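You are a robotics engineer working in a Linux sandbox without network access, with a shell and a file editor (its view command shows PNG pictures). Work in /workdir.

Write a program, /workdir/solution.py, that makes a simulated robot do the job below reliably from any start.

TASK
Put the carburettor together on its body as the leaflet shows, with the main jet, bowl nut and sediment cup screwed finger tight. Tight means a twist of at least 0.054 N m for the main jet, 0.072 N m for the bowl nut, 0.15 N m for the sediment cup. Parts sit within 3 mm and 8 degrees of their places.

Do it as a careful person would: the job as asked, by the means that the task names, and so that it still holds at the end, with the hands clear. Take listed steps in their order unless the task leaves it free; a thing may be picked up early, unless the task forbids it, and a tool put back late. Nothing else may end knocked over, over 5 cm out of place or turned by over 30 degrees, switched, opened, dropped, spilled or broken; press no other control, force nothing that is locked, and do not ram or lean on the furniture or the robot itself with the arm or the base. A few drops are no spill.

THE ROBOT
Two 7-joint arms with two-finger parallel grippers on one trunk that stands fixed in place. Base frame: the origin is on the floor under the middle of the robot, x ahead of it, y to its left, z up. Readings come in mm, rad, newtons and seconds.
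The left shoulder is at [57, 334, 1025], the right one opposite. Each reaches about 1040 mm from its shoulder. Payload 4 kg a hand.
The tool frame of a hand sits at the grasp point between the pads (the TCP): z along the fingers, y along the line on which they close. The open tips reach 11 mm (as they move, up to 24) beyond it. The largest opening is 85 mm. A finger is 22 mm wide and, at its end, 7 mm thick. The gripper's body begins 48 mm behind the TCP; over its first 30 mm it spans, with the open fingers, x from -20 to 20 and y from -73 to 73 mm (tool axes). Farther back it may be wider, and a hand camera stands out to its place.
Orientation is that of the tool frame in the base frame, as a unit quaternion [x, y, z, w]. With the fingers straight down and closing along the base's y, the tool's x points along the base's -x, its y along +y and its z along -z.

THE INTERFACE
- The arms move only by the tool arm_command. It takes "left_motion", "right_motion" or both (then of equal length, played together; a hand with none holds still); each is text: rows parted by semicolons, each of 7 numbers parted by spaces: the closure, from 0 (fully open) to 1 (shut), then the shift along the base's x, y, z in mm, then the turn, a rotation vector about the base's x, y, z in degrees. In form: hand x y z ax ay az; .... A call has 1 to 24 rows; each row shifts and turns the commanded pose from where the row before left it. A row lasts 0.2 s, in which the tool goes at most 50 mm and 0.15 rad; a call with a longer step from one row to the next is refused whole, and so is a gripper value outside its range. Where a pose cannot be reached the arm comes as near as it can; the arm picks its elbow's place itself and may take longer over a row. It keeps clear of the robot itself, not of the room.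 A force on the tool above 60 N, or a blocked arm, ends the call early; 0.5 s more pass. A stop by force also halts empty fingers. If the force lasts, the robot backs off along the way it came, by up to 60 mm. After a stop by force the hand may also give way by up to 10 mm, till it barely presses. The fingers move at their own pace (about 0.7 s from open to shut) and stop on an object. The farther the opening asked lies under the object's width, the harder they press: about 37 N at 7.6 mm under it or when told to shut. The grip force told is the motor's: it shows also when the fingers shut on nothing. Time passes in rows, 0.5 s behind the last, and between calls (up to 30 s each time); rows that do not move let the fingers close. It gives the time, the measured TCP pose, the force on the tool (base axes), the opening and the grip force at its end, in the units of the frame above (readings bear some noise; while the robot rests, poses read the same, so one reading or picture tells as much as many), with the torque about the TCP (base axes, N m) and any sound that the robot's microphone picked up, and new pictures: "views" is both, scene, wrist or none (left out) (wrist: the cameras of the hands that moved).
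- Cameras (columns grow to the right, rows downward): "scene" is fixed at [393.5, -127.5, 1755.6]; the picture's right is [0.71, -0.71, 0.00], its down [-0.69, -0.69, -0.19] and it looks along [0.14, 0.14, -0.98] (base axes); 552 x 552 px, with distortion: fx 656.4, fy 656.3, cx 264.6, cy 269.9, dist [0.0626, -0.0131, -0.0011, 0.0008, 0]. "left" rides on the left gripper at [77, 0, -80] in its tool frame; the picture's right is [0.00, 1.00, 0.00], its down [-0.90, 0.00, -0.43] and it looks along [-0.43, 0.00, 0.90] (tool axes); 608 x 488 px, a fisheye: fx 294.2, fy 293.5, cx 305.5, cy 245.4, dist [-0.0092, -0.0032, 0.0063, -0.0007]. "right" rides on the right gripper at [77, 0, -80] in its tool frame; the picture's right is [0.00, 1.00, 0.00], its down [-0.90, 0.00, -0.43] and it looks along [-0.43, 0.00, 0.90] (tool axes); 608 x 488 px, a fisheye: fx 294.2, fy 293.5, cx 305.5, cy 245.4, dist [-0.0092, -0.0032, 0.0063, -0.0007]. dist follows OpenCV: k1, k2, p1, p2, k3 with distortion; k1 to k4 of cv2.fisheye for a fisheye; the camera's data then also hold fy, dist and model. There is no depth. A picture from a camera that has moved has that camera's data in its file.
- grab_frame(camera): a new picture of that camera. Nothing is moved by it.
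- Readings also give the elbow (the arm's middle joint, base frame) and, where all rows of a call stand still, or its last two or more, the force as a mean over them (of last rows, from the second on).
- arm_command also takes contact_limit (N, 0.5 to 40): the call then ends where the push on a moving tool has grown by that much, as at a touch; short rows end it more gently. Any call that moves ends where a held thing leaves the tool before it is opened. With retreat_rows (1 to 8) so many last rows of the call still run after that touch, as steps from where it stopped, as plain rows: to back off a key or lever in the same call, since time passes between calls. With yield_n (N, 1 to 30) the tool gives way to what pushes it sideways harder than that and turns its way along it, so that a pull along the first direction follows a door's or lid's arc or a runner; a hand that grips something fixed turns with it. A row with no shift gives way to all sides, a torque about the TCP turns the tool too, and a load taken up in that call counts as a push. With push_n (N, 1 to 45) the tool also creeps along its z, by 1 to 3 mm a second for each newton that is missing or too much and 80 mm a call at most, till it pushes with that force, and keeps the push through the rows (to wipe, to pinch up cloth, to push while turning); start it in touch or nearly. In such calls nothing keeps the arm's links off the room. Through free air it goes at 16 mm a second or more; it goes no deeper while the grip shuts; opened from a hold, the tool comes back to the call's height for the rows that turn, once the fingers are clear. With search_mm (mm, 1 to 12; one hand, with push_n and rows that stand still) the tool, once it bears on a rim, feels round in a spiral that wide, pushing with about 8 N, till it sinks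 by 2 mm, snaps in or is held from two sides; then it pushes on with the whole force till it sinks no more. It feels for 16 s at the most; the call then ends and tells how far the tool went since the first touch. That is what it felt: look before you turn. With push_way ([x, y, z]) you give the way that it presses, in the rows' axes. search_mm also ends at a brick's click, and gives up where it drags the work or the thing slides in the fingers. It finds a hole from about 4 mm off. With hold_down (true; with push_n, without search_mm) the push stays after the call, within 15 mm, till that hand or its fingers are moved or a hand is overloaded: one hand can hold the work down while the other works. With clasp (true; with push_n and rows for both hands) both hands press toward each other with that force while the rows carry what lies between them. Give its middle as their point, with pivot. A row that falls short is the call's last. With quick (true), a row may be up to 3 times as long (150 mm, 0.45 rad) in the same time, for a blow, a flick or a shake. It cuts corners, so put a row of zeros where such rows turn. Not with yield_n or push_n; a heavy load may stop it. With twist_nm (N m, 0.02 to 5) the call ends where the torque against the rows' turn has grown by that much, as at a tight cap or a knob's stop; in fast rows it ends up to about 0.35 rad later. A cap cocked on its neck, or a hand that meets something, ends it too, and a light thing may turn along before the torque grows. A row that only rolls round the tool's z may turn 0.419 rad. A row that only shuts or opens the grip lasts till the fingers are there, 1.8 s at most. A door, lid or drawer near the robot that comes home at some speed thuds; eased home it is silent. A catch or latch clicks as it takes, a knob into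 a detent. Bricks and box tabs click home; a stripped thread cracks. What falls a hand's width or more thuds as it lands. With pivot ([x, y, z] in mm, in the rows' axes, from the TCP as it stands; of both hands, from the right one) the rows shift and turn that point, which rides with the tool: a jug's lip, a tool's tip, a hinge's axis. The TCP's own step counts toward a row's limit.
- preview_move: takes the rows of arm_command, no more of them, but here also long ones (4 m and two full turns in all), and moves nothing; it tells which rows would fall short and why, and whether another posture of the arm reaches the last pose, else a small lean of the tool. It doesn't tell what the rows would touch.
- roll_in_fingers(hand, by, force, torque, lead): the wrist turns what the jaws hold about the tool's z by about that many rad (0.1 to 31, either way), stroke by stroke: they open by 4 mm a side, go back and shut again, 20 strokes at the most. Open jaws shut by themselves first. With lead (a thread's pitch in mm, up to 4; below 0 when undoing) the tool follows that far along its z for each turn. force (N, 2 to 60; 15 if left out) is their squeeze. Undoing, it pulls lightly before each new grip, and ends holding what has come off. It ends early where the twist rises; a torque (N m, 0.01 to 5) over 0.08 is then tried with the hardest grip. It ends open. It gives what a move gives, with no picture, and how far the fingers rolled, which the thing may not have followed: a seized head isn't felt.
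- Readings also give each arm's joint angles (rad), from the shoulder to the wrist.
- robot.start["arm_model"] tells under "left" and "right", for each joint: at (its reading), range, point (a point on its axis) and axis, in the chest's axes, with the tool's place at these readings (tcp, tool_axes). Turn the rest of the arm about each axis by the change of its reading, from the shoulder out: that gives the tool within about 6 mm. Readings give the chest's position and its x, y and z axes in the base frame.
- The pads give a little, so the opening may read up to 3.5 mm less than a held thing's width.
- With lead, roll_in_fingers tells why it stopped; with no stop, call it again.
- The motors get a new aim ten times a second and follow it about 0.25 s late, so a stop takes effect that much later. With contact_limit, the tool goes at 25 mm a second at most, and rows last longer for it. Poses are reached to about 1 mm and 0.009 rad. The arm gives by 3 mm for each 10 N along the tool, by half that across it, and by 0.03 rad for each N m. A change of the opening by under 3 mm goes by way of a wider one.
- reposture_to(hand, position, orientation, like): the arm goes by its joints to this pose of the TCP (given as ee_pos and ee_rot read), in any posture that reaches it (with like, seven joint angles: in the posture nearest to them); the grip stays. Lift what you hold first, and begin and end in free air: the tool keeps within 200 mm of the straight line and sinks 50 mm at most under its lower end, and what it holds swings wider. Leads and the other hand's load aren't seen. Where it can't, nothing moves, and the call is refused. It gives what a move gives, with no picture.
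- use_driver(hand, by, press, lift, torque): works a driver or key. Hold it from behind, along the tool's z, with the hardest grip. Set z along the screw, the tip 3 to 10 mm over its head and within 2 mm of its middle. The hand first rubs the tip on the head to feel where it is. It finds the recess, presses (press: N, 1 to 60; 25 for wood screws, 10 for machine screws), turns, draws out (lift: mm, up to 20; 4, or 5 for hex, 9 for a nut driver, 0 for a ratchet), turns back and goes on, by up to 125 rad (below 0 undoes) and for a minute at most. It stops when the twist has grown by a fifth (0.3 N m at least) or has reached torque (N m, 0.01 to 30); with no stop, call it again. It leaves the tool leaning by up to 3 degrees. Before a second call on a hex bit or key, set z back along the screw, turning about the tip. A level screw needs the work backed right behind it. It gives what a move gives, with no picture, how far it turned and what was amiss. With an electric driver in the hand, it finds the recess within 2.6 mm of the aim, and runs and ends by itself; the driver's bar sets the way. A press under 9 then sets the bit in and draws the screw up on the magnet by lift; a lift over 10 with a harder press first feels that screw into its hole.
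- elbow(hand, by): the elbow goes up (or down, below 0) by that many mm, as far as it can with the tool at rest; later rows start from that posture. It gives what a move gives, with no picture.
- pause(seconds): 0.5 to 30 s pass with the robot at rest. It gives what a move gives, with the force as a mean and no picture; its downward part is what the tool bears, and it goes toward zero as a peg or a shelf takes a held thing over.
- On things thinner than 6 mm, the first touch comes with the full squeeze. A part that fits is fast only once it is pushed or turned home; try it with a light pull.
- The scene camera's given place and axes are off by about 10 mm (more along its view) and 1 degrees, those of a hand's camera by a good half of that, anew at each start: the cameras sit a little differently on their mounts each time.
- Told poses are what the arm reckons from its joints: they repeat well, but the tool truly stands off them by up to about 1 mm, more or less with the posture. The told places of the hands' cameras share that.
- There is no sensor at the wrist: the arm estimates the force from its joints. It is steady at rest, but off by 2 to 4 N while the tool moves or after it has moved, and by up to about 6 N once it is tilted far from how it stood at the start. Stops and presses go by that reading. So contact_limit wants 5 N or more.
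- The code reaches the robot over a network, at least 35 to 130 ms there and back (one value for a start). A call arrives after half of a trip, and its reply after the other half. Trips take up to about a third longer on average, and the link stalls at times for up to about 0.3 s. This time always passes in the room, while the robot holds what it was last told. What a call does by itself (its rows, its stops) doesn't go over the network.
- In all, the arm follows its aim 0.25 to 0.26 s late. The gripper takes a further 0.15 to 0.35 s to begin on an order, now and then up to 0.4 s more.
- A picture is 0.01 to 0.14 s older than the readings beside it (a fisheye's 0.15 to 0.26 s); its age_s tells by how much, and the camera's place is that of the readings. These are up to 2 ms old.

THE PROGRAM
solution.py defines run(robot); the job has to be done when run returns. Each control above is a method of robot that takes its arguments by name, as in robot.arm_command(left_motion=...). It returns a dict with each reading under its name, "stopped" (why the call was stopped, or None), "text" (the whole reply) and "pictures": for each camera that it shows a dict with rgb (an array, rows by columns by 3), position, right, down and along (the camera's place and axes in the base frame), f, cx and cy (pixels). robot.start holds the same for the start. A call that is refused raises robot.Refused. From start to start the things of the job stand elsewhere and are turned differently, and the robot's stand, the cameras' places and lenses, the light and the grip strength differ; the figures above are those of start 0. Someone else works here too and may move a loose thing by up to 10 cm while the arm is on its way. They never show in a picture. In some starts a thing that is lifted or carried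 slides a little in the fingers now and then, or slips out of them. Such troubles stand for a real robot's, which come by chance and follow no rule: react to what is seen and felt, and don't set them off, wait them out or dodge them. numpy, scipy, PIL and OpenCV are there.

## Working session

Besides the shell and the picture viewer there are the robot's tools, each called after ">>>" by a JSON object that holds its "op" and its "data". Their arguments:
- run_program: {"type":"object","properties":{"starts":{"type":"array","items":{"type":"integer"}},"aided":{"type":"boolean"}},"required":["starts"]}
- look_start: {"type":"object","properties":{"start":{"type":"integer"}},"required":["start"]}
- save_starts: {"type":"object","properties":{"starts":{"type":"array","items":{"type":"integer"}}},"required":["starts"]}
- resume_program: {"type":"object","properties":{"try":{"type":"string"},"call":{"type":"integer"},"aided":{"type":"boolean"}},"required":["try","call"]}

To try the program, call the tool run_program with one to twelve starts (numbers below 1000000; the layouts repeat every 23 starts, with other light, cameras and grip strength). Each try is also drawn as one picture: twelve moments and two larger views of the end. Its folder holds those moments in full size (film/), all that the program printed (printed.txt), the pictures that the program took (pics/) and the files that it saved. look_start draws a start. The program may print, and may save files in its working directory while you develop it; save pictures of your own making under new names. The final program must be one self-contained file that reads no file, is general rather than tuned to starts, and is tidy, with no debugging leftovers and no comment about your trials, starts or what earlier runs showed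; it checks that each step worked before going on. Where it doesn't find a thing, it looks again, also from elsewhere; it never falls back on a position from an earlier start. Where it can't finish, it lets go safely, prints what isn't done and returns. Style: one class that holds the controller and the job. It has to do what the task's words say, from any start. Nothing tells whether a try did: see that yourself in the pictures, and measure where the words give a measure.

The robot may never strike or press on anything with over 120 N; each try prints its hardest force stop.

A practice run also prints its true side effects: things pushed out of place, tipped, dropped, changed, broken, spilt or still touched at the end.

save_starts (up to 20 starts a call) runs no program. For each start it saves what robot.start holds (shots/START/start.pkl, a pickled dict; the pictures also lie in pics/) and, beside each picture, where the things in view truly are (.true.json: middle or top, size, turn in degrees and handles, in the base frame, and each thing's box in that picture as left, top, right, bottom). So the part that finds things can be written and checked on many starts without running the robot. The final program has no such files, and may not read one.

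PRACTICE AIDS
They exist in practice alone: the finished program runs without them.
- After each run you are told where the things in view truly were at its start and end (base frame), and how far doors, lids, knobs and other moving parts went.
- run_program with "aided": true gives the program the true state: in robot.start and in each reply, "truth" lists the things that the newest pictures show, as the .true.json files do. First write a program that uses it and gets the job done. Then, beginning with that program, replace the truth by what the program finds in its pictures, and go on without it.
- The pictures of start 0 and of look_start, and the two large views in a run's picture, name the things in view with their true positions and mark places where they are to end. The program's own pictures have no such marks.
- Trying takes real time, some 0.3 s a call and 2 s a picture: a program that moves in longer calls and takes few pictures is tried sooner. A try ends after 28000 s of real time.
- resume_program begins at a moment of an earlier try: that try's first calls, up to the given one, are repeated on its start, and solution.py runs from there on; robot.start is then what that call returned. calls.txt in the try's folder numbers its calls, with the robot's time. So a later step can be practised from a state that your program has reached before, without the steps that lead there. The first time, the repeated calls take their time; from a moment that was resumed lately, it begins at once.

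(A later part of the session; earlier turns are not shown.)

```bash
cd /workdir && cat src/f_finding.py
```

```text
    # ---- finding things ----

    def picture(self):
        self.note(self.robot.pause(seconds=.5))
        picture = self.robot.grab_frame(camera='right')['pictures']['right']
        view = new_view(picture, self.tcp, self.axes, self.gap)
        if self.mount is None:
            self.mount = np.r_[(picture['position'] - self.tcp) @ view.told, 0, 0, 0]
        return mounted(view, self.mount)

    def look(self, target, *wish, **options):
        self.travel(*self.viewpoint(target, *wish, **options))
        return self.picture()

    def look_over(self, station, roll=0):
        return self.look(in_world(self.things['body'], [*station, 0]), roll, 10, 150)

    def spot_body(self, views):
        """The merit of the body's best fit to the views, and that fit."""
        attitudes = [turn(way * Z) for way in range(0, 360, 15)]
        return best_of([(0, None)] + [
            search([placed(BODY, point - axes @ [17, 0, 6], axes) for axes in attitudes], views, [], 50, 5)
            for point in spots(PLATE, views, self.table + 6, [], 4)])

    def fit_leaflet(self, starts, views, span, ways=(-4, -2, 0, 2, 4)):
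        starts = [resting(LEAFLET, start.origin, self.table, turn(way * Z) @ start.axes)
                  for start in starts for way in ways]
        self.things['leaflet'] = search(starts, views, [self.things['body']], span, 4)[1]

    def find_body(self):
        """Finds the body and the leaflet behind it from high above; returns the views that show them."""
        height = self.table + 320
        self.move(np.r_[self.tcp[:2], max(self.tcp[2], height)])
        for azimuth, lean in (5, 20), (-35, 20), (45, 20), (20, 35), (-20, 35), (0, 0):
            self.travel(*self.cartesian(330, azimuth, height, 0, lean))
            worth, body = self.spot_body([self.picture()])
            if worth > LIKELY:
                away = (body.origin - self.shoulder)[:2]
                self.travel(*self.cartesian(np.linalg.norm(away) - 250, bearing(away), height, 0, 25))
                views = [self.picture()]
                worth, body = self.spot_body(views)
            if worth > LIKELY:
                self.things = {'body': body}
                starts = [shifted(body, np.r_[x, 95, 0, 0, 0, 0], body.axes) for x in range(-180, 181, 60)]
                self.fit_leaflet(starts, views, 60, [0])
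                self.fit_leaflet([self.things['leaflet']], views, 15)
                return views
        raise Mishap('the body is not to be seen')

    def survey(self):
        """Learns where the camera sits on the hand, how high the body stands and where all things are."""
        overview = self.find_body()
        middle = in_world(self.things['body'], [17, 0, 55])
        views = [self.look(middle, roll, lean, 85, aside) for roll, lean, aside in (
            (0, 10, 0), (-75, 30, 45), (-150, -10, -20), (0, -20, -55), (75, 30, -45), (150, -10, 20))]
        body, mount = self.things['body'], self.mount
        for _ in range(3):
            body, mount = calibrate(body, views, mount)
        if merit(body, [mounted(view, mount) for view in views])[0] < LIKELY:
            raise Mishap('the body does not look as it should')
        self.things['body'], self.mount = body, mount
        for _ in range(TRIES):
            rise = self.touch([0, -5, 80])
            body.origin[2] += rise
            if abs(rise) < 2.5:
                break
        else:
            raise Mishap('the top of the post is not to be felt')
        self.table = body.origin[2]
        self.fit_leaflet([self.things['leaflet']], [mounted(view, mount) for view in overview + views], 20)
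        self.open_to(85)
        views += [self.look_over(station) for station in STATIONS]
        self.things['body'], self.mount = calibrate(body, views, mount, rise=0)
        views = [mounted(view, self.mount) for view in views]
        self.fit_leaflet([self.things['leaflet']], views, 10)
        for bar in LIKELY, POSSIBLE:
            for name in SHAPES:
                if name not in self.things:
                    self.guess(name, views, bar)

    def touch(self, point):
        """Feels with the shut fingers how far a surface is over a point in the body's axes."""
        body = self.things['body']
        axes = hand_axes(bearing(body.axes[:, 1]), self.least_lean(np.add(point, [0, 9, 20])))
        tcp = in_world(body, point) - axes @ [-9, 0, fingertip(0)]
        self.open_to(0)
        self.reach(tcp + 20 * Z, axes)
        self.move(tcp + 8 * Z, axes)
        self.feel_to(tcp - 5 * Z, axes)
        self.note(self.robot.pause(seconds=.5))
        rise = self.tcp[2] - tcp[2]
        self.move(tcp + 25 * Z)
        return rise

    def levels(self, name, point, reach):
        """The heights of the table and of what else could bear a part near the point."""
        heights = [self.table]
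        for other in self.others(name) if name in PARTS else ():
            faces = other.shape.faces
            faces = faces[(faces[:, 3:6] @ other.axes[2] > .95) & (faces[:, 6] != ANY)]
            tops = in_world(other, faces[:, :3])
            near = np.linalg.norm(tops[:, :2] - point[:2], axis=1) < reach
            for height in np.unique(tops[near, 2].round(1)):
                if faces[near & (abs(tops[:, 2] - height) < .5), 7].sum() > 50:
                    heights.append(height)
        return heights

    def fit(self, name, point, views, span):
        """The merit of the best fit of a thing near the point, in any way it can rest, and that fit."""
        shape, others = SHAPES[name], self.others(name)
        views = sorted(views, key=lambda view: np.linalg.norm(view.eye - point)
                       + 500 * (not in_sight(view, point[None] + 10 * Z, others)[0]))[:3]
        fits = []
        holder = self.things.get(HOLDERS[name][0]) if name in HOLDERS else None
        if holder is not None and np.linalg.norm(in_thing(holder, point) - HOLDERS[name][1]) < span:
            home = in_world(holder, HOLDERS[name][1])
            fits.append(search([placed(shape, home, holder.axes @ turn(way * Z)) for way in (0, 90)], views, others, 4))
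            if fits[0][0] > max(LIKELY, PARTS[name].sign):
                return fits[0]
        views = [cleared(view, others) for view in views]
        levels = self.levels(name, point, min(shape.radius, 20) + span / 2)
        spacing = 10 if np.linalg.norm(views[0].eye - point) < 200 else 20
        props = self.obstacles(name)
        props = props[np.linalg.norm(props - point, axis=1) < shape.radius + span]
        for fall in 0, *FALLS.get(name, ()):
            leaning = 0 < fall < 60
            if fall % 180 and (best_of(fits)[0] > SURE or leaning and not len(props)):
                continue
            starts = [resting(shape, point, level, turn(way * Z) @ turn(fall * Y)) for level in levels
                      for way in range(0, 360 if fall % 180 else PERIODS.get(name, 1), spacing)]
            worth, thing = search(starts, views, others, span, 5)
            afloat = leaning and KDTree(props).query(in_world(thing, shape.points))[0].min() > 2.5
            unlikely = fall == 180 and name not in self.handled
            beyond = not between(TABLE, in_thing(self.things['body'], thing.origin))
            fits.append((worth - afloat - beyond - 2 * sunk(thing, others) - 4 * DOUBT * unlikely, thing))
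        if name not in PARTS:
            starts = [shifted(fits[0][1], np.r_[0, 0, 0, (half + way) * Z])
                      for half in (0, 180) for way in range(-12, 13, 4)]
            worth, thing = search(starts, views, others, 15, 5)
            fits.append((worth - 2 * sunk(thing, others), thing))
        return best_of(fits)

    def guesses(self, name, views, wrong=(), on_body=False):
        """Merits and fits of where the views may show a thing, the likeliest first, but for wrong places."""
        shape, others = SHAPES[name], self.others(name)
        plain = [cleared(view, others) for view in views]
        points = []
        if name in HOLDERS and HOLDERS[name][0] in self.things:
            home = in_world(self.things[HOLDERS[name][0]], HOLDERS[name][1])
            worth, thing = self.fit(name, home, views, 12)
            if worth > POSSIBLE and all(np.linalg.norm(thing.origin - other) > 6 for other in wrong):
                return [(worth, thing)]
        for height, sides, count in SEARCH_LEVELS[0 if on_body else -1:]:
            points += [point for point in spots(shape, plain, self.table + height, others, 20)
                       if between(sides, in_thing(self.things['body'], point))
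                       and all(np.linalg.norm(point - other) > 12 for other in wrong)][:count]
        fits = []
        for point in points:
            fits.append(self.fit(name, point, views, max(12, .4 * shape.radius)))
            if fits[-1][0] > SURE + .2 * (name not in PARTS):
                return fits[-1:]
        return [(worth, thing) for worth, thing in sorted(fits, key=lambda fit: -fit[0])
                if worth > POSSIBLE and all(np.linalg.norm(thing.origin - other) > 6 for other in wrong)]

    def guess(self, name, views, bar=LIKELY):
        """Notes a thing at the likeliest place that the views show, if its merit there is over the bar."""
        for worth, thing in self.guesses(name, views)[:1]:
            if worth > bar:
                self.things[name] = thing

    def look_closely(self, name, guess):
        """Looks at a guess from two sides; returns the merit of the part's best fit there, that fit and the views."""
        roll = self.polar(self.tcp, self.axes)[3]
        views = [self.look(guess.origin, side * np.copysign(40, roll), -5, 70, name=name) for side in (1, -1)]
        if name in HOLDERS:
            self.refit(HOLDERS[name][0], views)
        fits, others = [self.fit(name, guess.origin, views, 10)], self.others(name)
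        for start in guess, fits[0][1]:
            askew = refine(start, views, others, [2, 2, 2, 6, 6, 6])
            askew.origin[2] = max(askew.origin[2], resting(askew.shape, askew.origin, self.table, askew.axes).origin[2])
            fits.append((merit(askew, views, others)[0] - 4 * DOUBT - 2 * sunk(askew, others), askew))
        worth, thing = best_of(fits)
        if name == 'float needle' and tilt(thing) > 15:
            # Only the colour of its tip tells its ends apart.
            twin = search([end_over_end(thing)], views, others, 5)[1]
            thing = max(thing, twin, key=lambda fit: scores(fit, views, others)[1, 0])
        return worth, thing, views

    def refit(self, name, views):
        """Brings a holder up to date, or looks for it anew if the views do not show it where it was."""
        worth, thing = search([self.things[name]], views, self.others(name), 4) if name in self.things else (0, None)
        if worth > SURE:
            self.things[name] = thing
        else:
            self.guess(name, views)

    def sightings(self, name, last):
        """Searches for a part, from where it was last seen outward; yields what each close look shows.

        It yields None once it has looked at the whole table, and then looks at it from the side.
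        """
        stations, views, wrong = MORE_STATIONS + STATIONS, [], []
        if last:
            near = in_thing(self.things['body'], last.origin)[:2]
            stations = [near] + sorted(stations, key=lambda station: np.linalg.norm(station - near))
            *sighting, views = self.look_closely(name, last)
            wrong.append(last.origin)
            yield sighting
        for roll in 0, 120:
            for station in stations:
                views = views[-2:] + [self.look_over(station, roll)]
                if name in HOLDERS and HOLDERS[name][0] not in self.things:
                    self.guess(HOLDERS[name][0], views)
                for _, guess in self.guesses(name, views, wrong, on_body=True)[:2]:
                    *sighting, close = self.look_closely(name, guess)
                    views += close
                    wrong.append(guess.origin)
                    yield sighting
            yield None

    def locate(self, name):
        """Finds a part. A faint likeness far off, or where two picks have failed, counts only if nothing is better."""
        self.open_to(max(self.gap, 60))
        last, sign, likenesses = self.things.pop(name, None), PARTS[name].sign, []
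        for sighting in self.sightings(name, last):
            if sighting and sighting[0] > sign:
                worth, thing = sighting
                far = last is not None and np.linalg.norm((thing.origin - last.origin)[:2]) > 120
                failed = sum(np.linalg.norm(thing.origin - place) < 8 for place, _ in self.failures)
                likenesses.append((worth - .1 * far - .1 * (failed == 2), thing))
            if likenesses and (sighting is None or best_of(likenesses)[0] > sign):
                self.things[name] = best_of(likenesses)[1]
                return
        raise Lost('it is not to be found')
```

```bash
cd /workdir && cat src/g_job.py
```

```text
    # ---- taking and carrying parts ----

    def seat_pose(self, name, grip, height, body=None):
        """The pose of the hand that holds a part upright over its seat, with its middle at this height."""
        body, spec = body or self.things['body'], PARTS[name]
        heading, lean = heading_and_lean(grip.axes.T)
        axes = turn((bearing(body.axes[:, 1]) - (180 if spec.keyed else heading)) * Z)
        if name in HOLDERS:
            # A thin part may tilt a little if the arm needs that to reach.
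            axes = turn(np.clip(self.seat_lean(name) - lean, 0, 6) * body.axes[:, 0]) @ axes
        ways = [way for way in spec.turns if all(
            self.reachable(*holding(grip, in_world(body, [*spec.seat[:2], level]), turn(way * Z) @ axes))
            for level in (spec.seat[2], spec.entry + HOVER))] if lean > 30 else []
        return holding(grip, in_world(body, [*spec.seat[:2], height]), turn([*ways, 0][0] * Z) @ axes)

    def seat_lean(self, name):
        spec = PARTS[name]
        return self.least_lean([spec.seat[0], spec.seat[1] - spec.ahead, spec.entry + spec.tips + 12])

    def fits_seat(self, name, grip, most_lean):
        """Whether a part in this grip can go straight to its seat."""
        heading, lean = heading_and_lean(grip.axes.T)
        return (abs(lean) < most_lean + .5 and (not PARTS[name].keyed or abs(wrap(heading - 180)) < 25)
                and self.reachable(*self.seat_pose(name, grip, PARTS[name].entry + 10)))

    def landing(self, grip, width):
        """The fewest quarter turns off upright in which a gripped part can be set down, and the hand's axes for it."""
        for quarters in 0, 1, -1, 2:
            axes = turn(90 * quarters * grip.axes[1]) @ grip.axes.T
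            foot = resting(grip.shape, np.zeros(2), self.table, axes @ grip.axes)
            if self.over_table(*holding(grip, foot.origin, foot.axes), width) > -.5 - .08 * width:
                return abs(quarters), axes
        return 3, self.axes

    def grasps(self, name, thing):
        """Ways to take a part, the handiest first: a cost, the hand's heading, lean and side, and the hold."""
        spec, heights = PARTS[name], thing.shape.points[:, 2]
        level = not 15 < tilt(thing) < 165
        guide = self.things.get(HOLDERS[name][0], thing) if name in RINGS else thing
        along = bearing(guide.axes[:, 0] if level else thing.axes[:, 2])

        def hold(cost, tips, ahead=spec.ahead, deeper=0, usual=False, leans=LEANS,
                 ways=spec.ways if level else (0, 180), width=spec.width):
            return Record(**locals())

        shallow = max(spec.tips, min(0, heights.min() + .8))
        holds = [hold(0, spec.tips, usual=True)]
        if name == 'fibre washer':
            # From a flat surface only the corners of leaning fingers can take it.
            holds.append(hold(20, 0, -10.8, usual=True, leans=range(45, 61, 5)))
        else:
            holds.append(hold(20 if name in HOLDERS else 3, shallow, usual=True))
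        if name not in HOLDERS:
            holds += [hold(8 + abs(ahead) + abs(raised), spec.tips + raised, ahead, deeper)
                      for raised in (-6, -3, 0, 3, 6) for ahead in (0, -4, 4, -8, 8)
                      for deeper in ((0,) if level else (0, 2, 4, 6))]
        # What lies close alongside something else can only be taken by its ends.
        for ahead in 0, -5, 5, -8, 8, -10.5, 10.5:
            if name == 'hinge pin':
                holds.append(hold(30 + abs(ahead), shallow, ahead))
            elif not level and np.ptp(heights) > spec.width:
                holds += [hold(30 + abs(ahead) - deeper, 0, ahead, deeper, ways=(90, 270), width=np.ptp(heights),
                               leans=range(-15, 31, 5)) for deeper in (0, 2, 4, 6)]
        options = []
        for each in holds:
            for way, skew in product(each.ways, (0,) if level and name != 'hinge pin' else (0, -10, 10)):
                roll = abs(wrap(along + way + skew - bearing(thing.origin - self.shoulder)))
                off_key = spec.keyed * abs(wrap(2 * way)) / 2
                cost = (each.cost + 2 * abs(skew) + roll / 40 + max(0, roll - 150) / 2
                        + off_key / 5 + 60 * (off_key > 45))
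                options += [(cost + (tilt(thing) < 15) * abs(lean), along + way + skew, lean, side, each)
                            for lean in each.leans for side in {spec.aside, -spec.aside}]
        return sorted(options, key=lambda option: option[0])

    def choose_grasp(self, name, thing):
        """The cost of the best grip to take a part in, that grip, and whether it suits the seat."""
        spec = PARTS[name]
        most_lean = self.seat_lean(name) + spec.leeway
        waist = thing.shape.points[np.linalg.norm(thing.shape.points[:, :2], axis=1) > spec.width / 2 - 1.2, 2]
        waist = np.arange(waist.min(), waist.max(), .25)[:, None] * Z
        points = self.obstacles(name)
        distances = np.linalg.norm(points - thing.origin, axis=1)
        near = np.vstack([points[distances < 45], np.zeros(3)])
        points = np.vstack([points[distances < 350][::5], near])
        best = np.inf, None, None
        for cost, heading, lean, side, hold in self.grasps(name, thing):
            if cost >= best[0]:
                break
            axes, width = hand_axes(heading, lean), hold.width
            tcp = in_world(thing, hold.tips * Z) - axes @ [hold.ahead, side, fingertip(width) - hold.deeper]
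            lacking = .7 - self.over_table(tcp, axes, width)
            if abs(lean) > 15 and lacking > .35:
                tcp += lacking / axes[2, 0] * axes[:, 0]
                cost += 100 * (name in HOLDERS)
            grip = changed(grip_on(thing, tcp, axes), width=width)
            spine = in_world(grip, waist)
            within_pads = np.minimum(11 - abs(spine[:, 0]), fingertip(width) - spine[:, 2])
            overlap = (within_pads > 0).sum() / 4
            if (self.over_table(tcp, axes, width) < .35 or overlap < min(3.5, len(waist) / 12)
                    or self.room(tcp, axes, width + PLAY, near) < .4):
                continue
            cost += 15 * sum(np.linalg.norm(turn_between(axes, failed)) < 8 for _, failed in self.failures)
            direct = hold.usual and (name == 'hinge pin' or self.fits_seat(name, grip, most_lean))
            if not direct:
                quarters = self.landing(grip, width)[0]
                cost += 40 + 2 * max(0, 6 - overlap) + 12 * max(0, 3 - within_pads.max())
                cost += QUARTER_COST * quarters + abs(lean) * (quarters >= round(tilt(thing) / 90) > 0)
            poses = [(tcp - back * axes[:, 2], axes) for back in (0, 12, 25)] + [(tcp + 25 * Z, axes)]
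            if cost < best[0] and all(self.reachable(*pose, MOST_ROLL) for pose in poses):
                room = min([self.room(*pose, width, points) for pose in poses[::3]]
                           + [self.room(*pose, width + PLAY, points) for pose in poses[:3]])
                cost += 5 * max(0, 4 - room)
                if room > .4 and cost < best[0]:
                    best = cost, grip, direct
        return best

    def pick(self, name, grip):
        """Takes a part in this grip and lifts it."""
        thing, spec, others = self.things[name], PARTS[name], self.others(name)
        tcp, axes = holding(grip, thing.origin, thing.axes)
        back = 8 + fingertip(grip.width) - in_world(grip, grip.shape.points)[:, 2].min()
        self.reach(tcp - (back + 12) * axes[:, 2], axes)
        self.open_to(grip.width + PLAY)
        self.move(tcp - back * axes[:, 2], axes)
        views = [self.picture()]
        if hidden(views[0].eye, in_world(thing, thing.shape.points), others).mean() < .4:
            thing = refine(thing, views, others, [1, 1, 0, 0, 0, 2])
            if merit(thing, views, others)[0] < .6 * spec.sign:
                raise Mishap('it has been moved')
        tcp, axes = holding(grip, thing.origin, thing.axes)
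        if self.feel_to(tcp, axes) > 2.5:
            raise Mishap('the fingers met something')
        if np.linalg.norm((tcp - self.tcp)[:2]) > .5:
            self.move(np.r_[tcp[:2], self.tcp[2]])
        press = 0
        if thing.origin[2] < self.table + 4 or name in HOLDERS and grip.origin[2] > fingertip(grip.width) - 1:
            # A thin part is only caught by fingertips that stand on what it lies on.
            self.feel_to(self.tcp - 5 * Z)
            thing.origin[2] += np.clip(self.tcp[2] - tcp[2] + .7, -1, 1)
            if name in RINGS:
                press = 3
                self.move(self.tcp - press * Z, pace=2)
        self.open_to(grip.width - 4 if endwise(grip) else spec.squeeze)
        self.note(self.robot.pause(seconds=.5))
        if not spec.slipped < self.gap < grip.width + 3:
            raise Mishap('the fingers missed it')
        del self.things[name]
        self.held, self.grip, self.glimpses = name, grip_on(thing, self.tcp, self.axes), []
        self.grip.origin[1] = grip.origin[1]
        if name == 'hinge pin':
            self.grip.axes = hand_axes(180, self.seat_lean(name)).T
        elif not endwise(grip):
            spine = self.grip.axes[:, 2]
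            self.grip.axes = turn(np.degrees(np.cross(spine, unit(spine * [1, 0, 1])))) @ self.grip.axes
        self.first_grip = self.grip
        self.move(self.tcp + (6 + press) * Z, pace=2)
        self.move(self.tcp + 19 * Z, pace=7)

    def slid_grip(self, views, slack):
        """The grip that the views show, if the part has slid in the fingers."""
        spec, grip = PARTS[self.held], self.grip
        same = refine(grip, views, [], slack + [1, 0, 0, 0, 0, 0])
        edges, colours = scores(same, views, count=200)[:, 0]
        if self.glimpses and edges + colours > spec.sign and abs(same.origin - grip.origin)[0] > 1.3:
            return same
        slides = [(along, pitch, 0) for along in range(-9, 13, 3) for pitch in (-15, 0, 15)]
        slides += [(0, 0, way) for way in (-24, -12, 12, 24) if self.held == 'float']
        options = [(max(.8 * spec.sign, edges + colours + .07), None)]
        for along, pitch, way in slides:
            fit = refine(shifted(grip, np.r_[0, 0, along, 0, pitch, way]), views, [],
                         slack + [1, 0, 2, 0, 5, 5 * bool(way)], count=120)
            score = scores(fit, views, count=200)[:, 0]
            turned = np.linalg.norm(turn_between(grip.axes, fit.axes)) > 6
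            if score[1] > colours - .01 and (turned or np.linalg.norm(fit.origin - grip.origin) > 1.5):
                options.append((score.sum() - .05 * turned, fit))
        return best_of(options)[1]

    def see_grip(self):
        """Learns from one more picture how the part sits in the fingers; returns that picture."""
        spec, view = PARTS[self.held], self.picture()
        latest = [from_hand(view, self.others())]
        if self.held == 'hinge pin':
            self.glimpses += latest
            self.grip = scan(self.first_grip, self.glimpses)
            return view
        sag = spec.sag
        slack = np.array([.3, .1, 2, sag, sag, 1] if spec.aside else [.4 * sag, .1, .05, .1, sag, 3 * sag])
        slid = self.slid_grip(latest, slack)
        if slid:
            self.grip = self.first_grip = slid
            if self.glimpses and self.held not in RINGS:
                raise Mishap('it has slid in the fingers')
            self.glimpses = []
        self.glimpses += latest
        self.grip = refine(self.first_grip, self.glimpses, [], slack)
        return view

    def set_down(self):
        """Puts the held part on a free place in easy reach, as near to upright as the grip allows."""
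        grip, attitude = self.grip, self.landing(self.grip, self.gap)[1]
        heading = heading_and_lean(attitude)[0]
        points, body = self.obstacles()[::5], self.things['body']
        options = []
        for point in in_world(body, grid(340, 100, 0, step=20.) + [17, -50, 0]):
            space = np.linalg.norm((points - point)[:, :2], axis=1).min() - grip.shape.radius
            cost = (max(0, 40 - space) * 3 + np.linalg.norm((point - self.tcp)[:2]) / 6
                    + 50 * sum(np.linalg.norm(point - place) < 30 for place, _ in self.failures)
                    + max(0, -90 - in_thing(body, point)[1]) / 3
                    + max(0, abs(np.linalg.norm((point - self.shoulder)[:2]) - 490) - 130))
            options += [(cost + abs(abs(roll) - 90) / 3, point, roll) for roll in range(-150, 151, 30) if space > 15]
        for rank, (_, point, roll) in enumerate(sorted(options, key=lambda option: option[0])):
            axes = turn((bearing(point - self.shoulder) + roll - heading) * Z) @ attitude
            thing = resting(grip.shape, point, self.table, axes @ grip.axes)
            tcp = holding(grip, thing.origin, thing.axes)[0]
            tcp[2] -= min(0, self.over_table(tcp, axes, self.gap))
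            if all(self.reachable(place, axes) and self.room(place, axes, self.gap + PLAY, points) > 10
                   for place in (tcp, tcp + 25 * Z, tcp - 30 * axes[:, 2])):
                # What does not stand yet should lie so that the next grip can turn it further.
                quarters = round(tilt(thing) / 90)
                if not quarters or rank > 40 or self.choose_grasp(self.held, thing)[0] < 30 + QUARTER_COST * quarters:
                    break
        else:
            raise Mishap('there is no place to put it down')
        self.failures.append((point, axes))
        self.reach(tcp + 25 * Z, axes)
        if self.feel_to(tcp - 8 * Z, axes) > 16:
            raise Mishap('it met something over the table')
        self.failures.pop()
        self.release(PLAY)
        self.move(self.tcp - 30 * axes[:, 2], pace=6)

    def release(self, play):
        self.let_go()
        self.open_to(self.gap + play)

    def fetch(self, name):
        """Gets a part into a grip that suits its seat, putting it down in between if need be."""
        for _ in range(TRIES):
            self.locate(name)
            ends = [self.things[name]]
            if PARTS[name].reversible and tilt(ends[0]) > 15:
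                ends.append(end_over_end(ends[0]))
            (_, grip, direct), self.things[name] = min(((self.choose_grasp(name, end), end) for end in ends),
                                                       key=lambda option: option[0][0])
            self.failures.append((ends[0].origin, self.things[name].axes @ grip.axes.T if grip else np.eye(3)))
            if grip is None:
                raise Mishap('the hand cannot get at it')
            self.handled.add(name)
            self.pick(name, grip)
            self.failures.pop()
            if not endwise(grip):
                self.see_grip()
            if direct:
                return
            self.set_down()
        raise Mishap('it will not stand')

    # ---- putting parts in ----

    def sway_down(self):
        """Works a lightly held ring over its boss, so that an edge that hangs on the top comes free."""
        start, forward = self.tcp, self.things['body'].axes[:, 1]
        for along, down in (0, 2.5), (-1.5, 2.5), (-1.5, 3.5), (1.5, 3.5), (1.5, 5), (0, 5):
            self.move(start + along * forward - down * Z)

    def shed(self, name):
        """Waits for a ring to fall that clings to the finger inside it, and keeps it over its seat meanwhile."""
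        seat, height = in_world(self.things['body'], PARTS[name].seat), self.tcp[2]
        for _ in range(4 * TRIES):
            worth, ring = search([self.things[name]], [self.picture()], self.others(name), 4)
            if worth < .8 * PARTS[name].sign:
                return
            if np.linalg.norm((seat - ring.origin)[:2]) > 1:
                self.move(np.r_[(self.tcp + seat - ring.origin)[:2], height])
            self.note(self.robot.pause(seconds=15))

    def bed_down(self):
        """Centres the bowl seal between the fingers and presses it onto the flange, from two sides."""
        body = self.things['body']

        def at(height, gap):
            return in_world(body, (height + fingertip(gap)) * Z)

        for way in 0, 90:
            axes = hand_axes(bearing(body.axes[:, 1]) + way, 0)
            self.open_to(74)
            self.reach(at(110, 74), axes)
            self.move(at(72, 74), axes, pace=10)
            self.feel_to(at(60.7, 60), axes)
            self.open_to(59.5)
            self.open_to(64)
            self.move(at(72, 64), axes, pace=6)
            self.open_to(55.5)
            self.steer(at(69, 55.5), axes, fingertip(55.5) * Z, .4)
            self.feel_to(at(59, 55.5), axes)
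            self.move(at(110, 55.5), axes, pace=10)

    def insert(self, name):
        """Lowers the held part into its seat as far as the fingers can take it."""
        spec, body = PARTS[name], self.things['body']
        self.reach(*self.seat_pose(name, self.grip, spec.entry + HOVER))
        for attempt, offset in enumerate(FEELS @ body.axes.T):
            for height in (8, 1.2) if attempt == 0 else (1.2,):
                view = self.see_grip()
                covers = self.others('body') + [carried(self.grip, self.tcp, self.axes)]
                body = refine(body, [view], covers, [1, 1, 0, 0, 0, 0], count=900)
                tcp, axes = self.seat_pose(name, self.grip, spec.entry + height, body)
                tcp[2] += max(0, spec.floor - 1 - self.over_table(tcp, axes, self.gap))
                if self.feel_to(tcp + offset, axes) > 2.5:
                    raise Mishap('it met something over its seat')
            if self.state['stopped']:
                tcp[2] = self.tcp[2] + 1
            foot = in_world(self.grip, self.grip.shape.points[:, 2].min() * Z)
            self.steer(tcp + offset, axes, foot * [not spec.aside, not spec.aside, 1], spec.within)
            if name == 'cup seal':
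                self.sway_down()
            if spec.floor:
                depth = self.over_table(self.tcp, self.axes, self.gap) - spec.floor
                short = self.feel_to(self.tcp - depth * Z) if depth > .7 else 0
            else:
                self.feel_to(self.tcp - (spec.entry + 3.2 - spec.rest) * Z)
                short = carried(self.grip, self.tcp, self.axes).origin[2] - self.table - spec.rest
            if short < spec.give:
                return
            self.move(np.r_[self.tcp[:2], tcp[2] + 1], pace=4)
        raise Mishap('it does not go in')

    def roll(self, name, depth):
        """Rolls a part so far down its thread, keeping the fingers on it; returns whether the twist stopped that."""
        spec = PARTS[name]
        tips = self.tcp + fingertip(spec.width) * self.axes[:, 2]
        for turns in np.arange(2, 1.2 * depth / spec.pitch + 3, 2):
            self.note(self.robot.roll_in_fingers(hand='right', by=4 * np.pi, force=15, torque=1.7 * spec.twist,
                                                 lead=spec.pitch))
            self.closure = float(np.clip(1 - self.gap / 85, 0, 1))
            reason = self.state['text'].split('fingers rolled')[-1].partition('stopped:')[2]
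            stood = 'twist' in reason or 'too hard' in reason
            down = depth if stood else min(depth, turns * spec.pitch)
            self.move(tips - down * Z - fingertip(spec.width) * self.axes[:, 2])
            if stood:
                return True
        return False

    def tighten(self, name):
        """Turns a part on with the hardest grip until the fingers slip; returns whether it stood against them."""
        spec = PARTS[name]
        for stroke in range(TRIES):
            self.spin(np.degrees(self.state['right_joint angles'][6]) - 40, pace=20)
            self.open_to(0)
            self.note(self.robot.pause(seconds=.5))
            gaps = [self.gap]
            if self.gap < spec.slipped:
                self.open_to(spec.width + PLAY)
                break
            stood = self.spin(23, twist_nm=spec.twist + .03)
            # The corners of a hexagon that stays put force the fingers apart.
            while len(gaps) < 5 and self.gap < min(gaps) + .7:
                gaps.append(self.gap)
                self.spin(14)
            slipped = self.gap >= min(gaps) + .7
            self.open_to(spec.width + PLAY)
            if slipped or stood and stroke:
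                return True
        return False

    def screw(self, name):
        """Screws the held part down until it is tight, and feels whether it is all the way down."""
        spec = PARTS[name]
        self.let_go()
        tcp, axes = self.tcp, self.axes
        depth = proud = spec.rest - spec.seat[2]
        for _ in range(TRIES):
            stood = self.roll(name, max(proud, 0))
            tight = self.tighten(name) or stood
            self.move(self.tcp + 25 * Z, pace=7)
            proud = self.touch(np.add(spec.seat, [3, -2, SHAPES[name].points[:, 2].max()]))
            self.things[name].origin[2] = self.table + spec.seat[2] + proud
            if not -2 < proud < depth - 1:
                raise Mishap('its thread did not catch')
            if tight and proud < 1.5:
                return
            self.open_to(spec.width + PLAY)
            self.reach(tcp + 25 * Z, axes)
            self.feel_to(tcp - (depth - proud) * Z, axes)
        raise Mishap('it does not get tight')

    def tube_shows(self):
        """Whether the tube's brass end shows at the bottom of the post's bore."""
        body = self.things['body']
        for roll in 0, 140, 70:
            view = self.look(in_world(body, 80 * Z), roll, 30, 70)
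            pixels = project(view, in_world(body, grid(1, 1, 0, step=.5) + 74 * Z))
            red, blue, green = np.exp(sample(view.colours, pixels[None])[0].T)
            if (green * ((red + 1) / 2 - blue)).mean() > PARTS['emulsion tube'].proof:
                return True
        return False

    def shows(self, name, seat):
        """Whether pictures show a part in its seat; if it is stuck above that, it is noted so."""
        others, views = self.others(name), [self.look(seat.origin, -70, 10, 70, name=name)]
        for roll in 70, 0:
            views.append(self.look(seat.origin, roll, 10, 70, name=name))
            fits = [refine(shifted(seat, np.r_[rise * Z, 0, 0, 0]), views, others, slack) for rise, slack in (
                (0, [.5, .5, .3, 1, 1, 2]), (5, [1, 1, 2, 5, 5, 5]), (10, [1, 1, 2, 5, 5, 5]))]
            worth = merit(fits[0], views, others)[0]
            stuck = best_of([(merit(fit, views, others)[0], fit) for fit in fits[1:]])
            if worth > max(PARTS[name].proof, stuck[0] - .15):
                return True
        if stuck[0] > max(LIKELY, worth):
            self.things[name] = stuck[1]
        return False

    def seated(self, name):
        """Looks whether a part is in its seat, and notes it there if so."""
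        body = self.things['body']
        seat = placed(SHAPES[name], in_world(body, PARTS[name].seat), body.axes @ turn(-90 * Z))
        there = self.tube_shows() if name == 'emulsion tube' else self.shows(name, seat)
        if there:
            self.things[name] = seat
        return there

    def assemble(self, name):
        """Puts one part in and makes sure of it."""
        spec, body, last = PARTS[name], self.things['body'], self.things.get(name)
        over_seat = last and np.linalg.norm((in_thing(body, last.origin) - spec.seat)[:2]) < 15
        if over_seat and not spec.pitch and self.seated(name):
            return
        self.fetch(name)
        self.insert(name)
        if spec.pitch:
            self.screw(name)
            self.things[name] = placed(SHAPES[name], in_world(body, spec.seat))
            return
        self.release(spec.play)
        if name == 'bowl seal':
            self.shed(name)
        self.move(self.tcp + 35 * Z, pace=7)
        if name == 'bowl seal':
            self.bed_down()
        if not self.seated(name):
            raise Mishap('it is not in its seat')

    def recover(self):
        """After a mishap: puts down what the hand holds, and gets it clear."""
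        for _ in range(TRIES):
            try:
                if self.held is None:
                    self.open_to(self.gap + 4)
                    self.move(self.tcp - 30 * self.axes[:, 2], pace=7)
                else:
                    self.move(self.tcp + 25 * Z * (self.tcp[2] < self.table + 150), pace=7)
                    self.set_down()
                return
            except (Mishap, self.robot.Refused) as mishap:
                print(f'While making room: {mishap}')
        if self.held:
            self.let_go()
            self.feel_to(np.r_[self.tcp[:2], self.table])
            self.open_to(self.gap + PLAY)

    def persist(self, what, deed, *arguments):
        """Whether a deed succeeds within a few tries."""
        self.failures = []
        for _ in range(2 * TRIES):
            try:
                deed(*arguments)
                return True
            except (Mishap, self.robot.Refused) as mishap:
                print(f'{what}: {mishap}')
                self.recover()
            except Lost as loss:
                print(f'{what}: {loss}')
                break
        return False

    def run(self):
        self.park_left_hand()
        left = list(PARTS)
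        if self.persist('survey', self.survey):
            while left and self.persist(left[0], self.assemble, left[0]):
                left.pop(0)
        self.move(self.tcp + 80 * Z)
        print('Not put in: ' + ', '.join(left) if left else 'The carburettor is together.')


def run(robot):
    Assembly(robot).run()
```

View /workdir/runs/066_start1018/film.png

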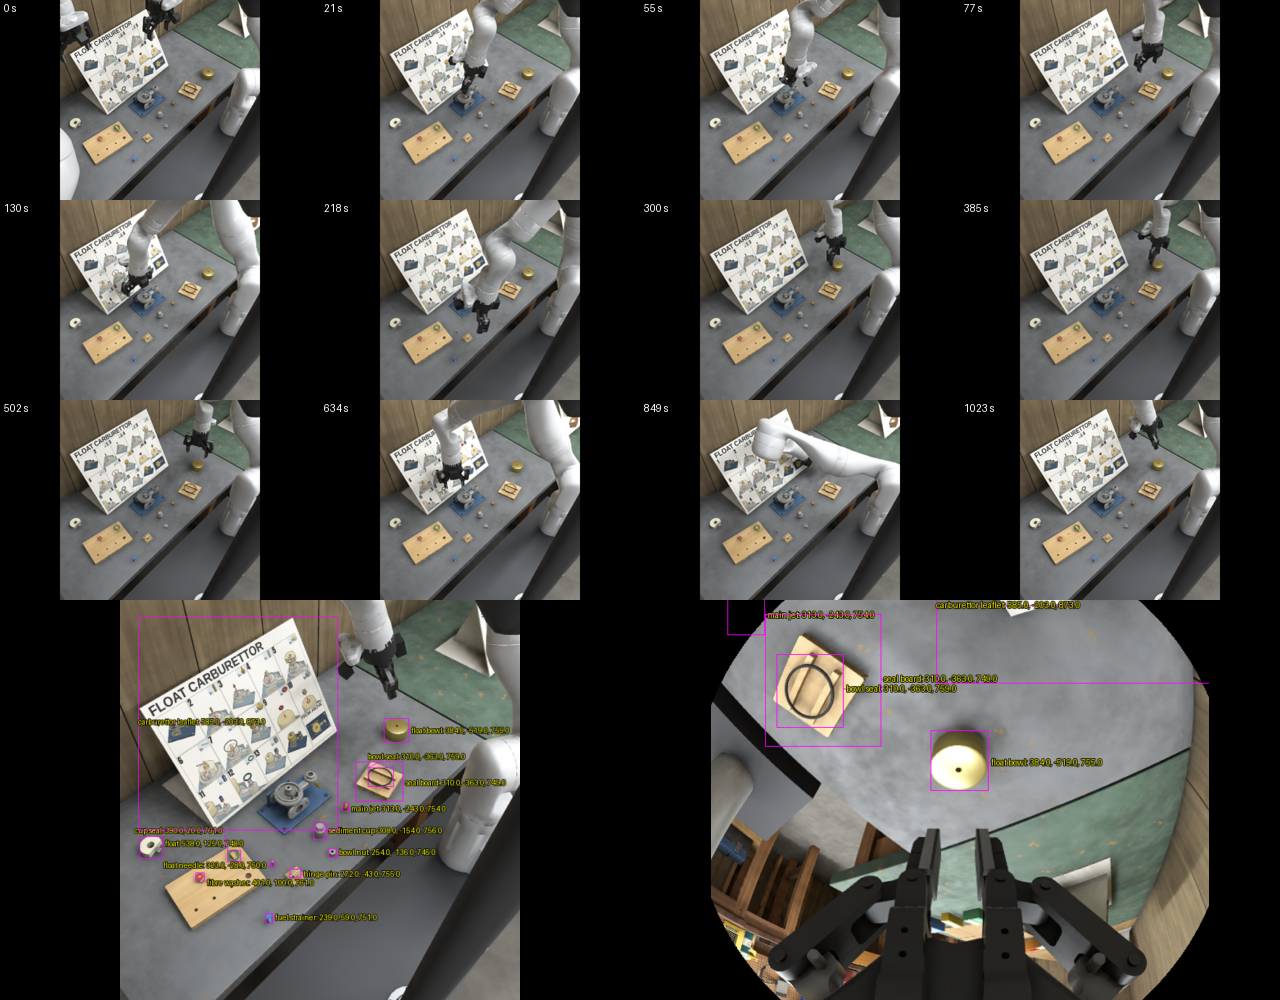

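```bash
cd /workdir && cat src/d_head.py src/e_motion.py; cat dev/t2.py; cat dev/plan.py; ls runs/066_start1018 runs/066_start1018/pics | head -100
```

```text
LEAST_RADIUS, MOST_AZIMUTH, EASY_ROLL, MOST_ROLL = 262, 75, 160, 173
CAMERA = np.array([77, 0, -80])
PARKED = np.array([200, 70, 175])
# Ways from pose to pose: so far drawn in, so far raised, and whether the hand is set upright.
DETOURS = [(inward, upward, upright) for inward, upward in (
    (0, 0), (0, 40), (0, 80), (70, 40), (70, 100), (140, 100), (70, 200), (140, 300)) for upright in (0, 1)]
# Where a part may lie, on the body and on the table it is screwed to: the height, the sides in the
# body's axes, and how many spots are tried there. Then places from which to look the table over.
TABLE = -471, 506, -199, 282
SEARCH_LEVELS = (95, (-35, 35, -35, 35), 1), (65, (-35, 85, -35, 35), 2), (10, np.add(TABLE, [-10, 10, -20, 0]), 8)
STATIONS = [(330, 110), (337, -60), (207, -60), (17, -100), (-173, -60), (-303, -60), (-300, 110)]
MORE_STATIONS = [(-420, 20), (450, 20), (-110, -150), (140, -150), (-200, 200), (230, 200)]
# Merits from which a fit is worth a closer look, is believed, and is beyond doubt.
POSSIBLE, LIKELY, SURE = .12, .2, .36
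PLAY, HOVER, TRIES, QUARTER_COST = 11, 22, 5, 70
# Where, in the body's axes, a part is tried if it does not go in at once.
FEELS = np.array([[0, 0, 0], [0, -.6, 0], [0, .6, 0], [0, 0, 0], [.6, 0, 0], [-.6, 0, 0], [0, -1.2, 0], [0, 1.2, 0]])
LEANS = *range(-35, -10, 5), *range(-10, 11, 2), *range(15, 66, 5)


class Mishap(Exception):
    """Something went wrong that another try may mend."""


class Lost(Exception):
    """A part is nowhere to be seen."""


class Assembly:
    """The robot's controller and the job."""

    def __init__(self, robot):
        self.robot = robot
        self.state = {}
        self.note(robot.start)
        arm = robot.start['arm_model']['right']
        joints = np.array(arm['point'])
        self.shoulder = np.r_[joints[0, :2], joints[1, 2]] + robot.start['chest position']
        self.links = np.linalg.norm(joints[[3, 5]] - joints[[1, 3]], axis=1)
        self.hand_length = np.linalg.norm(arm['tcp'] - joints[5])
        self.closure = 0.
        self.table = 740.
        self.mount = None
        self.things = {}
        self.failures = []
        self.handled = set()
        self.held = self.grip = self.first_grip = None
        self.glimpses = []

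    # ---- the arm ----

    def note(self, reply):
        self.state.update(reply)
        self.tcp = np.array(self.state['right_ee_pos'])
        self.axes = Rotation.from_quat(self.state['right_ee_rot']).as_matrix()
        self.gap = self.state['right_finger_gap']
        return self.state['stopped']

    def send(self, steps, **options):
        """Plays rows of shifts and turns; returns why they were stopped, or None."""
        rows = [' '.join(f'{value:.4f}' for value in (self.closure, *step)) for step in steps]
        for first in range(0, len(rows), 24):
            reply = self.robot.arm_command(right_motion=';'.join(rows[first:first + 24]), **options)
            if self.note(reply) or 'out of reach' in reply['text']:
                break
        if self.held and (self.gap < PARTS[self.held].slipped or 'left the tool' in (self.state['stopped'] or '')):
            name = self.held
            self.let_go()
            self.things[name].origin[2] = self.table + 10
            raise Mishap('it slipped out of the fingers')
        return self.state['stopped']

    def let_go(self):
        """Notes the held part as loose, where it is now."""
        self.things[self.held] = carried(self.grip, self.tcp, self.axes)
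        self.held = self.grip = None

    def open_to(self, gap):
        self.closure = float(np.clip(1 - gap / 85, 0, 1))
        self.send([np.zeros(6)])

    def move(self, tcp, axes=None, pace=20, **options):
        """A straight move, at most pace mm a row."""
        step = np.r_[tcp - self.tcp, np.zeros(3) if axes is None else turn_between(self.axes, axes)]
        count = int(max(np.linalg.norm(step[:3]) / pace, np.linalg.norm(step[3:]) / 8)) + 1
        return self.send([step / count] * count, **options)

    def spin(self, degrees, pace=3, **options):
        """Turns the hand about its fingers' axis, at most pace degrees a row."""
        count = int(abs(degrees) / pace) + 1
        return self.send([np.r_[0, 0, 0, degrees / count * self.axes[:, 2]]] * count, **options)

    def feel_to(self, tcp, axes=None):
        """A slow move that ends at a touch; returns how far short it ended."""
        self.move(tcp, axes, pace=2, contact_limit=6)
        return np.linalg.norm(tcp - self.tcp)

    def steer(self, tcp, axes, point, within):
        """Takes a pose so that this point in the tool's axes is within so many mm, closer than shifts alone can."""
        for _ in range(45):
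            lever = self.axes @ point
            shift = tcp - self.tcp
            miss = (shift + axes @ point - lever) * [1, 1, 0]
            if np.linalg.norm(miss) < within and abs(shift[2]) < .7:
                return
            if np.linalg.norm(shift[:2]) > .8 or abs(shift[2]) > .7:
                step = np.r_[.7 * shift, 0, 0, 0]
            elif np.linalg.norm(turn_between(self.axes, axes)[:2]) > 1.5:
                step = np.r_[miss, turn_between(self.axes, axes) / 2]
            else:
                step = np.r_[0, 0, 0, np.degrees(.8 * np.cross(lever, miss)[:2] / (lever @ lever)), 0]
            self.send([step])
        raise Mishap('the arm does not come to the spot')

    def polar(self, tcp, axes):
        """A pose as the wrist's radius and azimuth about the shoulder, height, roll and lean."""
        heading, lean = heading_and_lean(axes)
        wrist = tcp - self.hand_length * hand_axes(heading, lean)[:, 2] - self.shoulder
        return np.array([np.hypot(*wrist[:2]), bearing(wrist), tcp[2], wrap(heading - bearing(wrist)), lean])

    def cartesian(self, radius, azimuth, height, roll, lean):
        """The inverse of polar, with the radius kept to what the arm can do."""
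        axes = hand_axes(azimuth + roll, lean)
        rise = height - self.hand_length * axes[2, 2] - self.shoulder[2]
        radius = np.clip(radius, LEAST_RADIUS, np.sqrt((self.links.sum() - 4) ** 2 - rise ** 2))
        wrist = self.shoulder + turn(azimuth * Z) @ [radius, 0, rise]
        return wrist + self.hand_length * axes[:, 2], axes

    def posture(self, tcp, axes):
        """The joint angles for a pose, with the elbow at its highest."""
        wrist = tcp - self.hand_length * axes[:, 2] - self.shoulder
        upper, fore, span = *self.links, np.linalg.norm(wrist)
        bend = np.arccos(np.clip((span ** 2 - upper ** 2 - fore ** 2) / (2 * upper * fore), -1, 1))
        pitch = np.arccos(wrist[2] / span) - np.arctan2(fore * np.sin(bend), upper + fore * np.cos(bend))
        azimuth = np.arctan2(wrist[1], wrist[0])
        forearm = Rotation.from_euler('ZY', [azimuth, pitch + bend]).as_matrix()
        swing, flex, roll = Rotation.from_matrix(forearm.T @ axes * [-1, -1, 1]).as_euler('ZYZ')
        return np.array([azimuth, pitch, 0, bend, -swing, flex, -roll])

    def reachable(self, tcp, axes, most_roll=EASY_ROLL):
        """Whether the arm can take the pose with its wrist neither straight nor at a stop."""
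        place = self.polar(tcp, axes)
        span = np.linalg.norm(tcp - self.hand_length * axes[:, 2] - self.shoulder)
        swing, flex, roll = np.degrees(self.posture(tcp, axes)[4:])
        return (place[0] > LEAST_RADIUS - .1 and place[1] < MOST_AZIMUTH and span < self.links.sum() - 3.9
                and 11 < flex < 113 and abs(swing) < 110 and max(abs(roll), abs(place[3])) <= most_roll)

    def least_lean(self, point):
        """The least lean with which the fingertips reach a point in the body's axes."""
        body = self.things['body']
        tips, attitudes = in_world(body, point), [hand_axes(bearing(body.axes[:, 1]), lean) for lean in range(15)]
        return np.argmax([self.reachable(tips - fingertip(0) * axes[:, 2], axes) for axes in attitudes])

    def others(self, name=None):
        return [thing for key, thing in self.things.items() if key not in (name, self.held)]

    def obstacles(self, name=None):
        """Points on the surfaces of all known things but this one and the held one."""
        return np.vstack([np.zeros((1, 3))] + [in_world(thing, thing.shape.points) for thing in self.others(name)])

    def room(self, tcp, axes, gap, points, grip=None):
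        """The least distance from the hand, and a thing in its grip, to the points and to the wall behind the table."""
        local = (points - tcp) @ axes
        low, high = hand_boxes(gap)
        mirrored = np.c_[local[:, 0], abs(local[:, 1]), local[:, 2]]
        boxes = [(mirrored, *box) for box in zip(low, high, MARGINS)]
        if grip is not None:
            load = in_world(grip, grip.shape.points)
            boxes.append((local, load.min(0), load.max(0), 0))
        squares = [(np.maximum(np.maximum(low - cloud, cloud - high), 0) ** 2).sum(1) for cloud, low, high, _ in boxes]
        distances = [np.sqrt(square.min()) - box[3] for square, box in zip(squares, boxes)]
        if 'body' in self.things:
            body = self.things['body']
            distances.append(TABLE[3] - in_thing(body, tcp)[1] - reach_of_hand(body.axes[:, 1] @ axes, gap))
        return min(distances)

    def over_table(self, tcp, axes, gap):
        """The least height of the hand over the table."""
        return tcp[2] - self.table - reach_of_hand(-axes[2], gap)

    def travel(self, tcp, axes):
        """Goes to a pose in free air, round or over whatever is in the way; returns whether it got there."""
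        start, end = self.polar(self.tcp, self.axes), self.polar(tcp, axes)
        wrist = np.degrees(self.state['right_joint angles'][6])
        start[3] = wrist + wrap(start[3] - wrist)
        points = self.obstacles()[::5]
        span = np.linalg.norm(tcp - self.tcp) / 20 + abs(end - start)[3:].max() / 8
        routes = []
        for inward, upward, upright in DETOURS:
            shares = np.linspace(0, 1, int(span + (inward + upward) / 10) + 4)
            bulge = np.minimum(1, 5 * np.minimum(shares, 1 - shares))
            ahead = np.clip(1.2 * shares - .1, 0, 1) if upward else shares
            places = start + np.outer(ahead, end - start) + np.outer(bulge, [-inward, 0, upward, 0, 0])
            places[:, 4] -= upright * bulge * places[:, 4].clip(0)
            route = [self.cartesian(*place) for place in places]
            rooms = np.array([self.room(*pose, self.gap, points, self.grip) for pose in route])
            wanted = np.minimum(22, np.minimum(rooms[0] + 100 * shares, rooms[-1] + 100 * (1 - shares)))
            awkward = sum(not self.reachable(*pose, 180) for pose in route[1:-1])
            routes.append(((rooms - wanted).min() - 2 * min(awkward, 5), route))
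            if routes[-1][0] > -2:
                break
        ease, route = best_of(routes)
        if ease < -40:
            return False
        poses = [(self.tcp, self.axes)] + route[1:]
        steps = np.array([np.r_[b[0] - a[0], turn_between(a[1], b[1])] for a, b in zip(poses, poses[1:])])
        if self.send(paced(steps, 45 if self.held is None else 30)):
            raise Mishap('the hand was stopped on its way')
        self.raise_elbow()
        return np.linalg.norm(poses[-1][0] - self.tcp) < 8 and np.linalg.norm(turn_between(self.axes, poses[-1][1])) < 5

    def reach(self, tcp, axes):
        if not self.travel(tcp, axes):
            raise Mishap('the arm did not get there')

    def raise_elbow(self):
        highest = self.shoulder[2] + self.links[0] * np.cos(self.posture(self.tcp, self.axes)[1])
        droop = highest - self.state['right_elbow'][2]
        if droop > 30:
            self.note(self.robot.elbow(hand='right', by=droop - 5))

    def viewpoint(self, target, roll=0, lean=-10, back=75, aside=0, name=None):
        """The free pose nearest to the wished one whose fingers point at the target, with nothing between."""
        options = []
        for extra in 0, 25, 50, 100, 200:
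            for turned in range(-150, 151, 15):
                for leaned in range(-30, 61, 10):
                    axes = hand_axes(bearing(target - self.shoulder) + turned, leaned)
                    wished = target - axes @ [0, aside, back + extra]
                    cost = abs(turned - roll) / 3 + abs(leaned - lean) + extra
                    options.append((cost, wished, axes))
        points, others = self.obstacles()[::5], self.others(name)
        best = np.inf, None
        for cost, wished, axes in sorted(options, key=lambda option: option[0]):
            if cost >= best[0]:
                break
            pose = self.cartesian(*self.polar(wished, axes))
            cost += 1.5 * np.linalg.norm(pose[0] - wished)
            if cost < best[0] and self.over_table(*pose, self.gap) > 25 and self.reachable(*pose):
                if name is not None:
                    cost += 60 * hidden(pose[0] + pose[1] @ CAMERA, target + grid(3, 3, 3, step=3), others).mean()
                if cost < best[0] and self.room(*pose, self.gap, points) > 12:
                    best = cost, pose
        if best[1] is None:
            raise Mishap('the hand cannot look there')
        return best[1]

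    def park_left_hand(self):
        start = np.array(self.state['left_ee_pos'])
        shoulder = self.shoulder * [1, -1, 1]
        swing = wrap(bearing(PARKED) - bearing(start - shoulder))
        step = np.r_[shoulder + PARKED - start, 0, 0, swing] / 20
        row = ' '.join(f'{value:.3f}' for value in (0, *step))
        self.note(self.robot.arm_command(left_motion=';'.join([row] * 20)))
from lib import *
def poses(run,a,b):
    for f in sorted(glob.glob(f'/workdir/runs/{run}/pics/*_right.json'),key=lambda f:int(os.path.basename(f).split('_')[0])):
        n=int(os.path.basename(f).split('_')[0])
        if a<=n<=b:
            p=json.load(open(f)); C=np.transpose([p[k] for k in('right','down','along')])
            R=C@np.array([[0,1,0],[-.9,0,-.43],[-.43,0,.9]])
            print(n,np.array(p['position'])-R@[77,0,-80],np.round(heading_and_lean(R)))
if __name__=='__main__': poses('066_start1012',176,330)
from lib import *
class Fake:
    def __init__(s,k): s.start=pickle.load(open(f'/workdir/shots/{k}/start.pkl','rb'))
ODD={(0,'fuel strainer'):(90,90),(17,'fuel strainer'):(90,90),(9,'float needle'):(90,87),(21,'float needle'):(90,90),(9,'emulsion tube'):(39,52),(11,'emulsion tube'):(90,90),(15,'main jet'):(107,260),(16,'bowl nut'):(90,78)}
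def setup(k):
    s=Assembly(Fake(k)); T=starttruth(k); s.things={'body':rough(k)}
    for n,t in T.items():
        if n=='carburettor leaflet': s.things['leaflet']=truthing(t)
        elif n in SHAPES:
            s.things[n]=truthing(t)
            if (k,n) in ODD: f,a=ODD[k,n]; s.things[n].axes=turn((t['yaw']+a)*Z)@turn(f*Y)
            if n in FALLS and (k,n) not in ODD or (k,n) in ODD and ODD[k,n][0]==90: s.things[n]=resting(SHAPES[n],t['centre'],t['foot_top_z'][0] if (k,n) not in ODD else 740,s.things[n].axes)
    for n,(h,p) in HOLDERS.items():
        if h in s.things: s.things[n]=placed(SHAPES[n],in_world(s.things[h],p),s.things[h].axes@turn(90*Z*(n=='hinge pin')))
    return s
if __name__=='__main__':
  for k in range(int(sys.argv[1]),23,2):
    s=setup(k); o=[]; t0=time.time()
    for n in PARTS:
        if n not in s.things: o.append('?'); continue
        try:
            t=s.things[n]; ends=[t]+[shifted(t,np.r_[0,0,0,180*X],t.axes)]*int(PARTS[n].reversible and tilt(t)>15); (c,g,d),t=min(((s.choose_grasp(n,e),e) for e in ends),key=lambda o:o[0][0])
            if g is None: raise Mishap
            P,R=holding(g,t.origin,t.axes); pl=s.polar(P,R)
            o.append('%s%.0f/%.0f'%('' if d else 'RLUX'[s.landing(g,PARTS[n].width)[0]],pl[4],pl[3]))
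        except Mishap: o.append('FAIL')
        s.things.pop(n)
    print('%2d'%k,' '.join('%9s'%x for x in o),'%.0fs'%(time.time()-t0))
runs/066_start1018:
calls.txt
film
film.png
pics
printed.txt
solution.py

runs/066_start1018/pics:
000_left.json
000_left.png
000_right.json
000_right.png
000_scene.json
000_scene.png
008_right.json
008_right.png
012_right.json
012_right.png
016_right.json
016_right.png
020_right.json
020_right.png
023_right.json
023_right.png
027_right.json
027_right.png
032_right.json
032_right.png
036_right.json
036_right.png
051_right.json
051_right.png
054_right.json
054_right.png
058_right.json
058_right.png
061_right.json
061_right.png
065_right.json
065_right.png
068_right.json
068_right.png
072_right.json
072_right.png
077_right.json
077_right.png
081_right.json
081_right.png
085_right.json
085_right.png
089_right.json
089_right.png
093_right.json
093_right.png
097_right.json
097_right.png
101_right.json
101_right.png
105_right.json
105_right.png
109_right.json
109_right.png
113_right.json
113_right.png
116_right.json
116_right.png
119_right.json
119_right.png
123_right.json
123_right.png
126_right.json
126_right.png
129_right.json
129_right.png
132_right.json
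132_right.png
136_right.json
136_right.png
140_right.json
140_right.png
143_right.json
143_right.png
146_right.json
146_right.png
149_right.json
149_right.png
153_right.json
153_right.png
157_right.json
157_right.png
160_right.json
160_right.png
163_right.json
163_right.png
166_right.json
166_right.png
169_right.json
169_right.png
173_right.json
```

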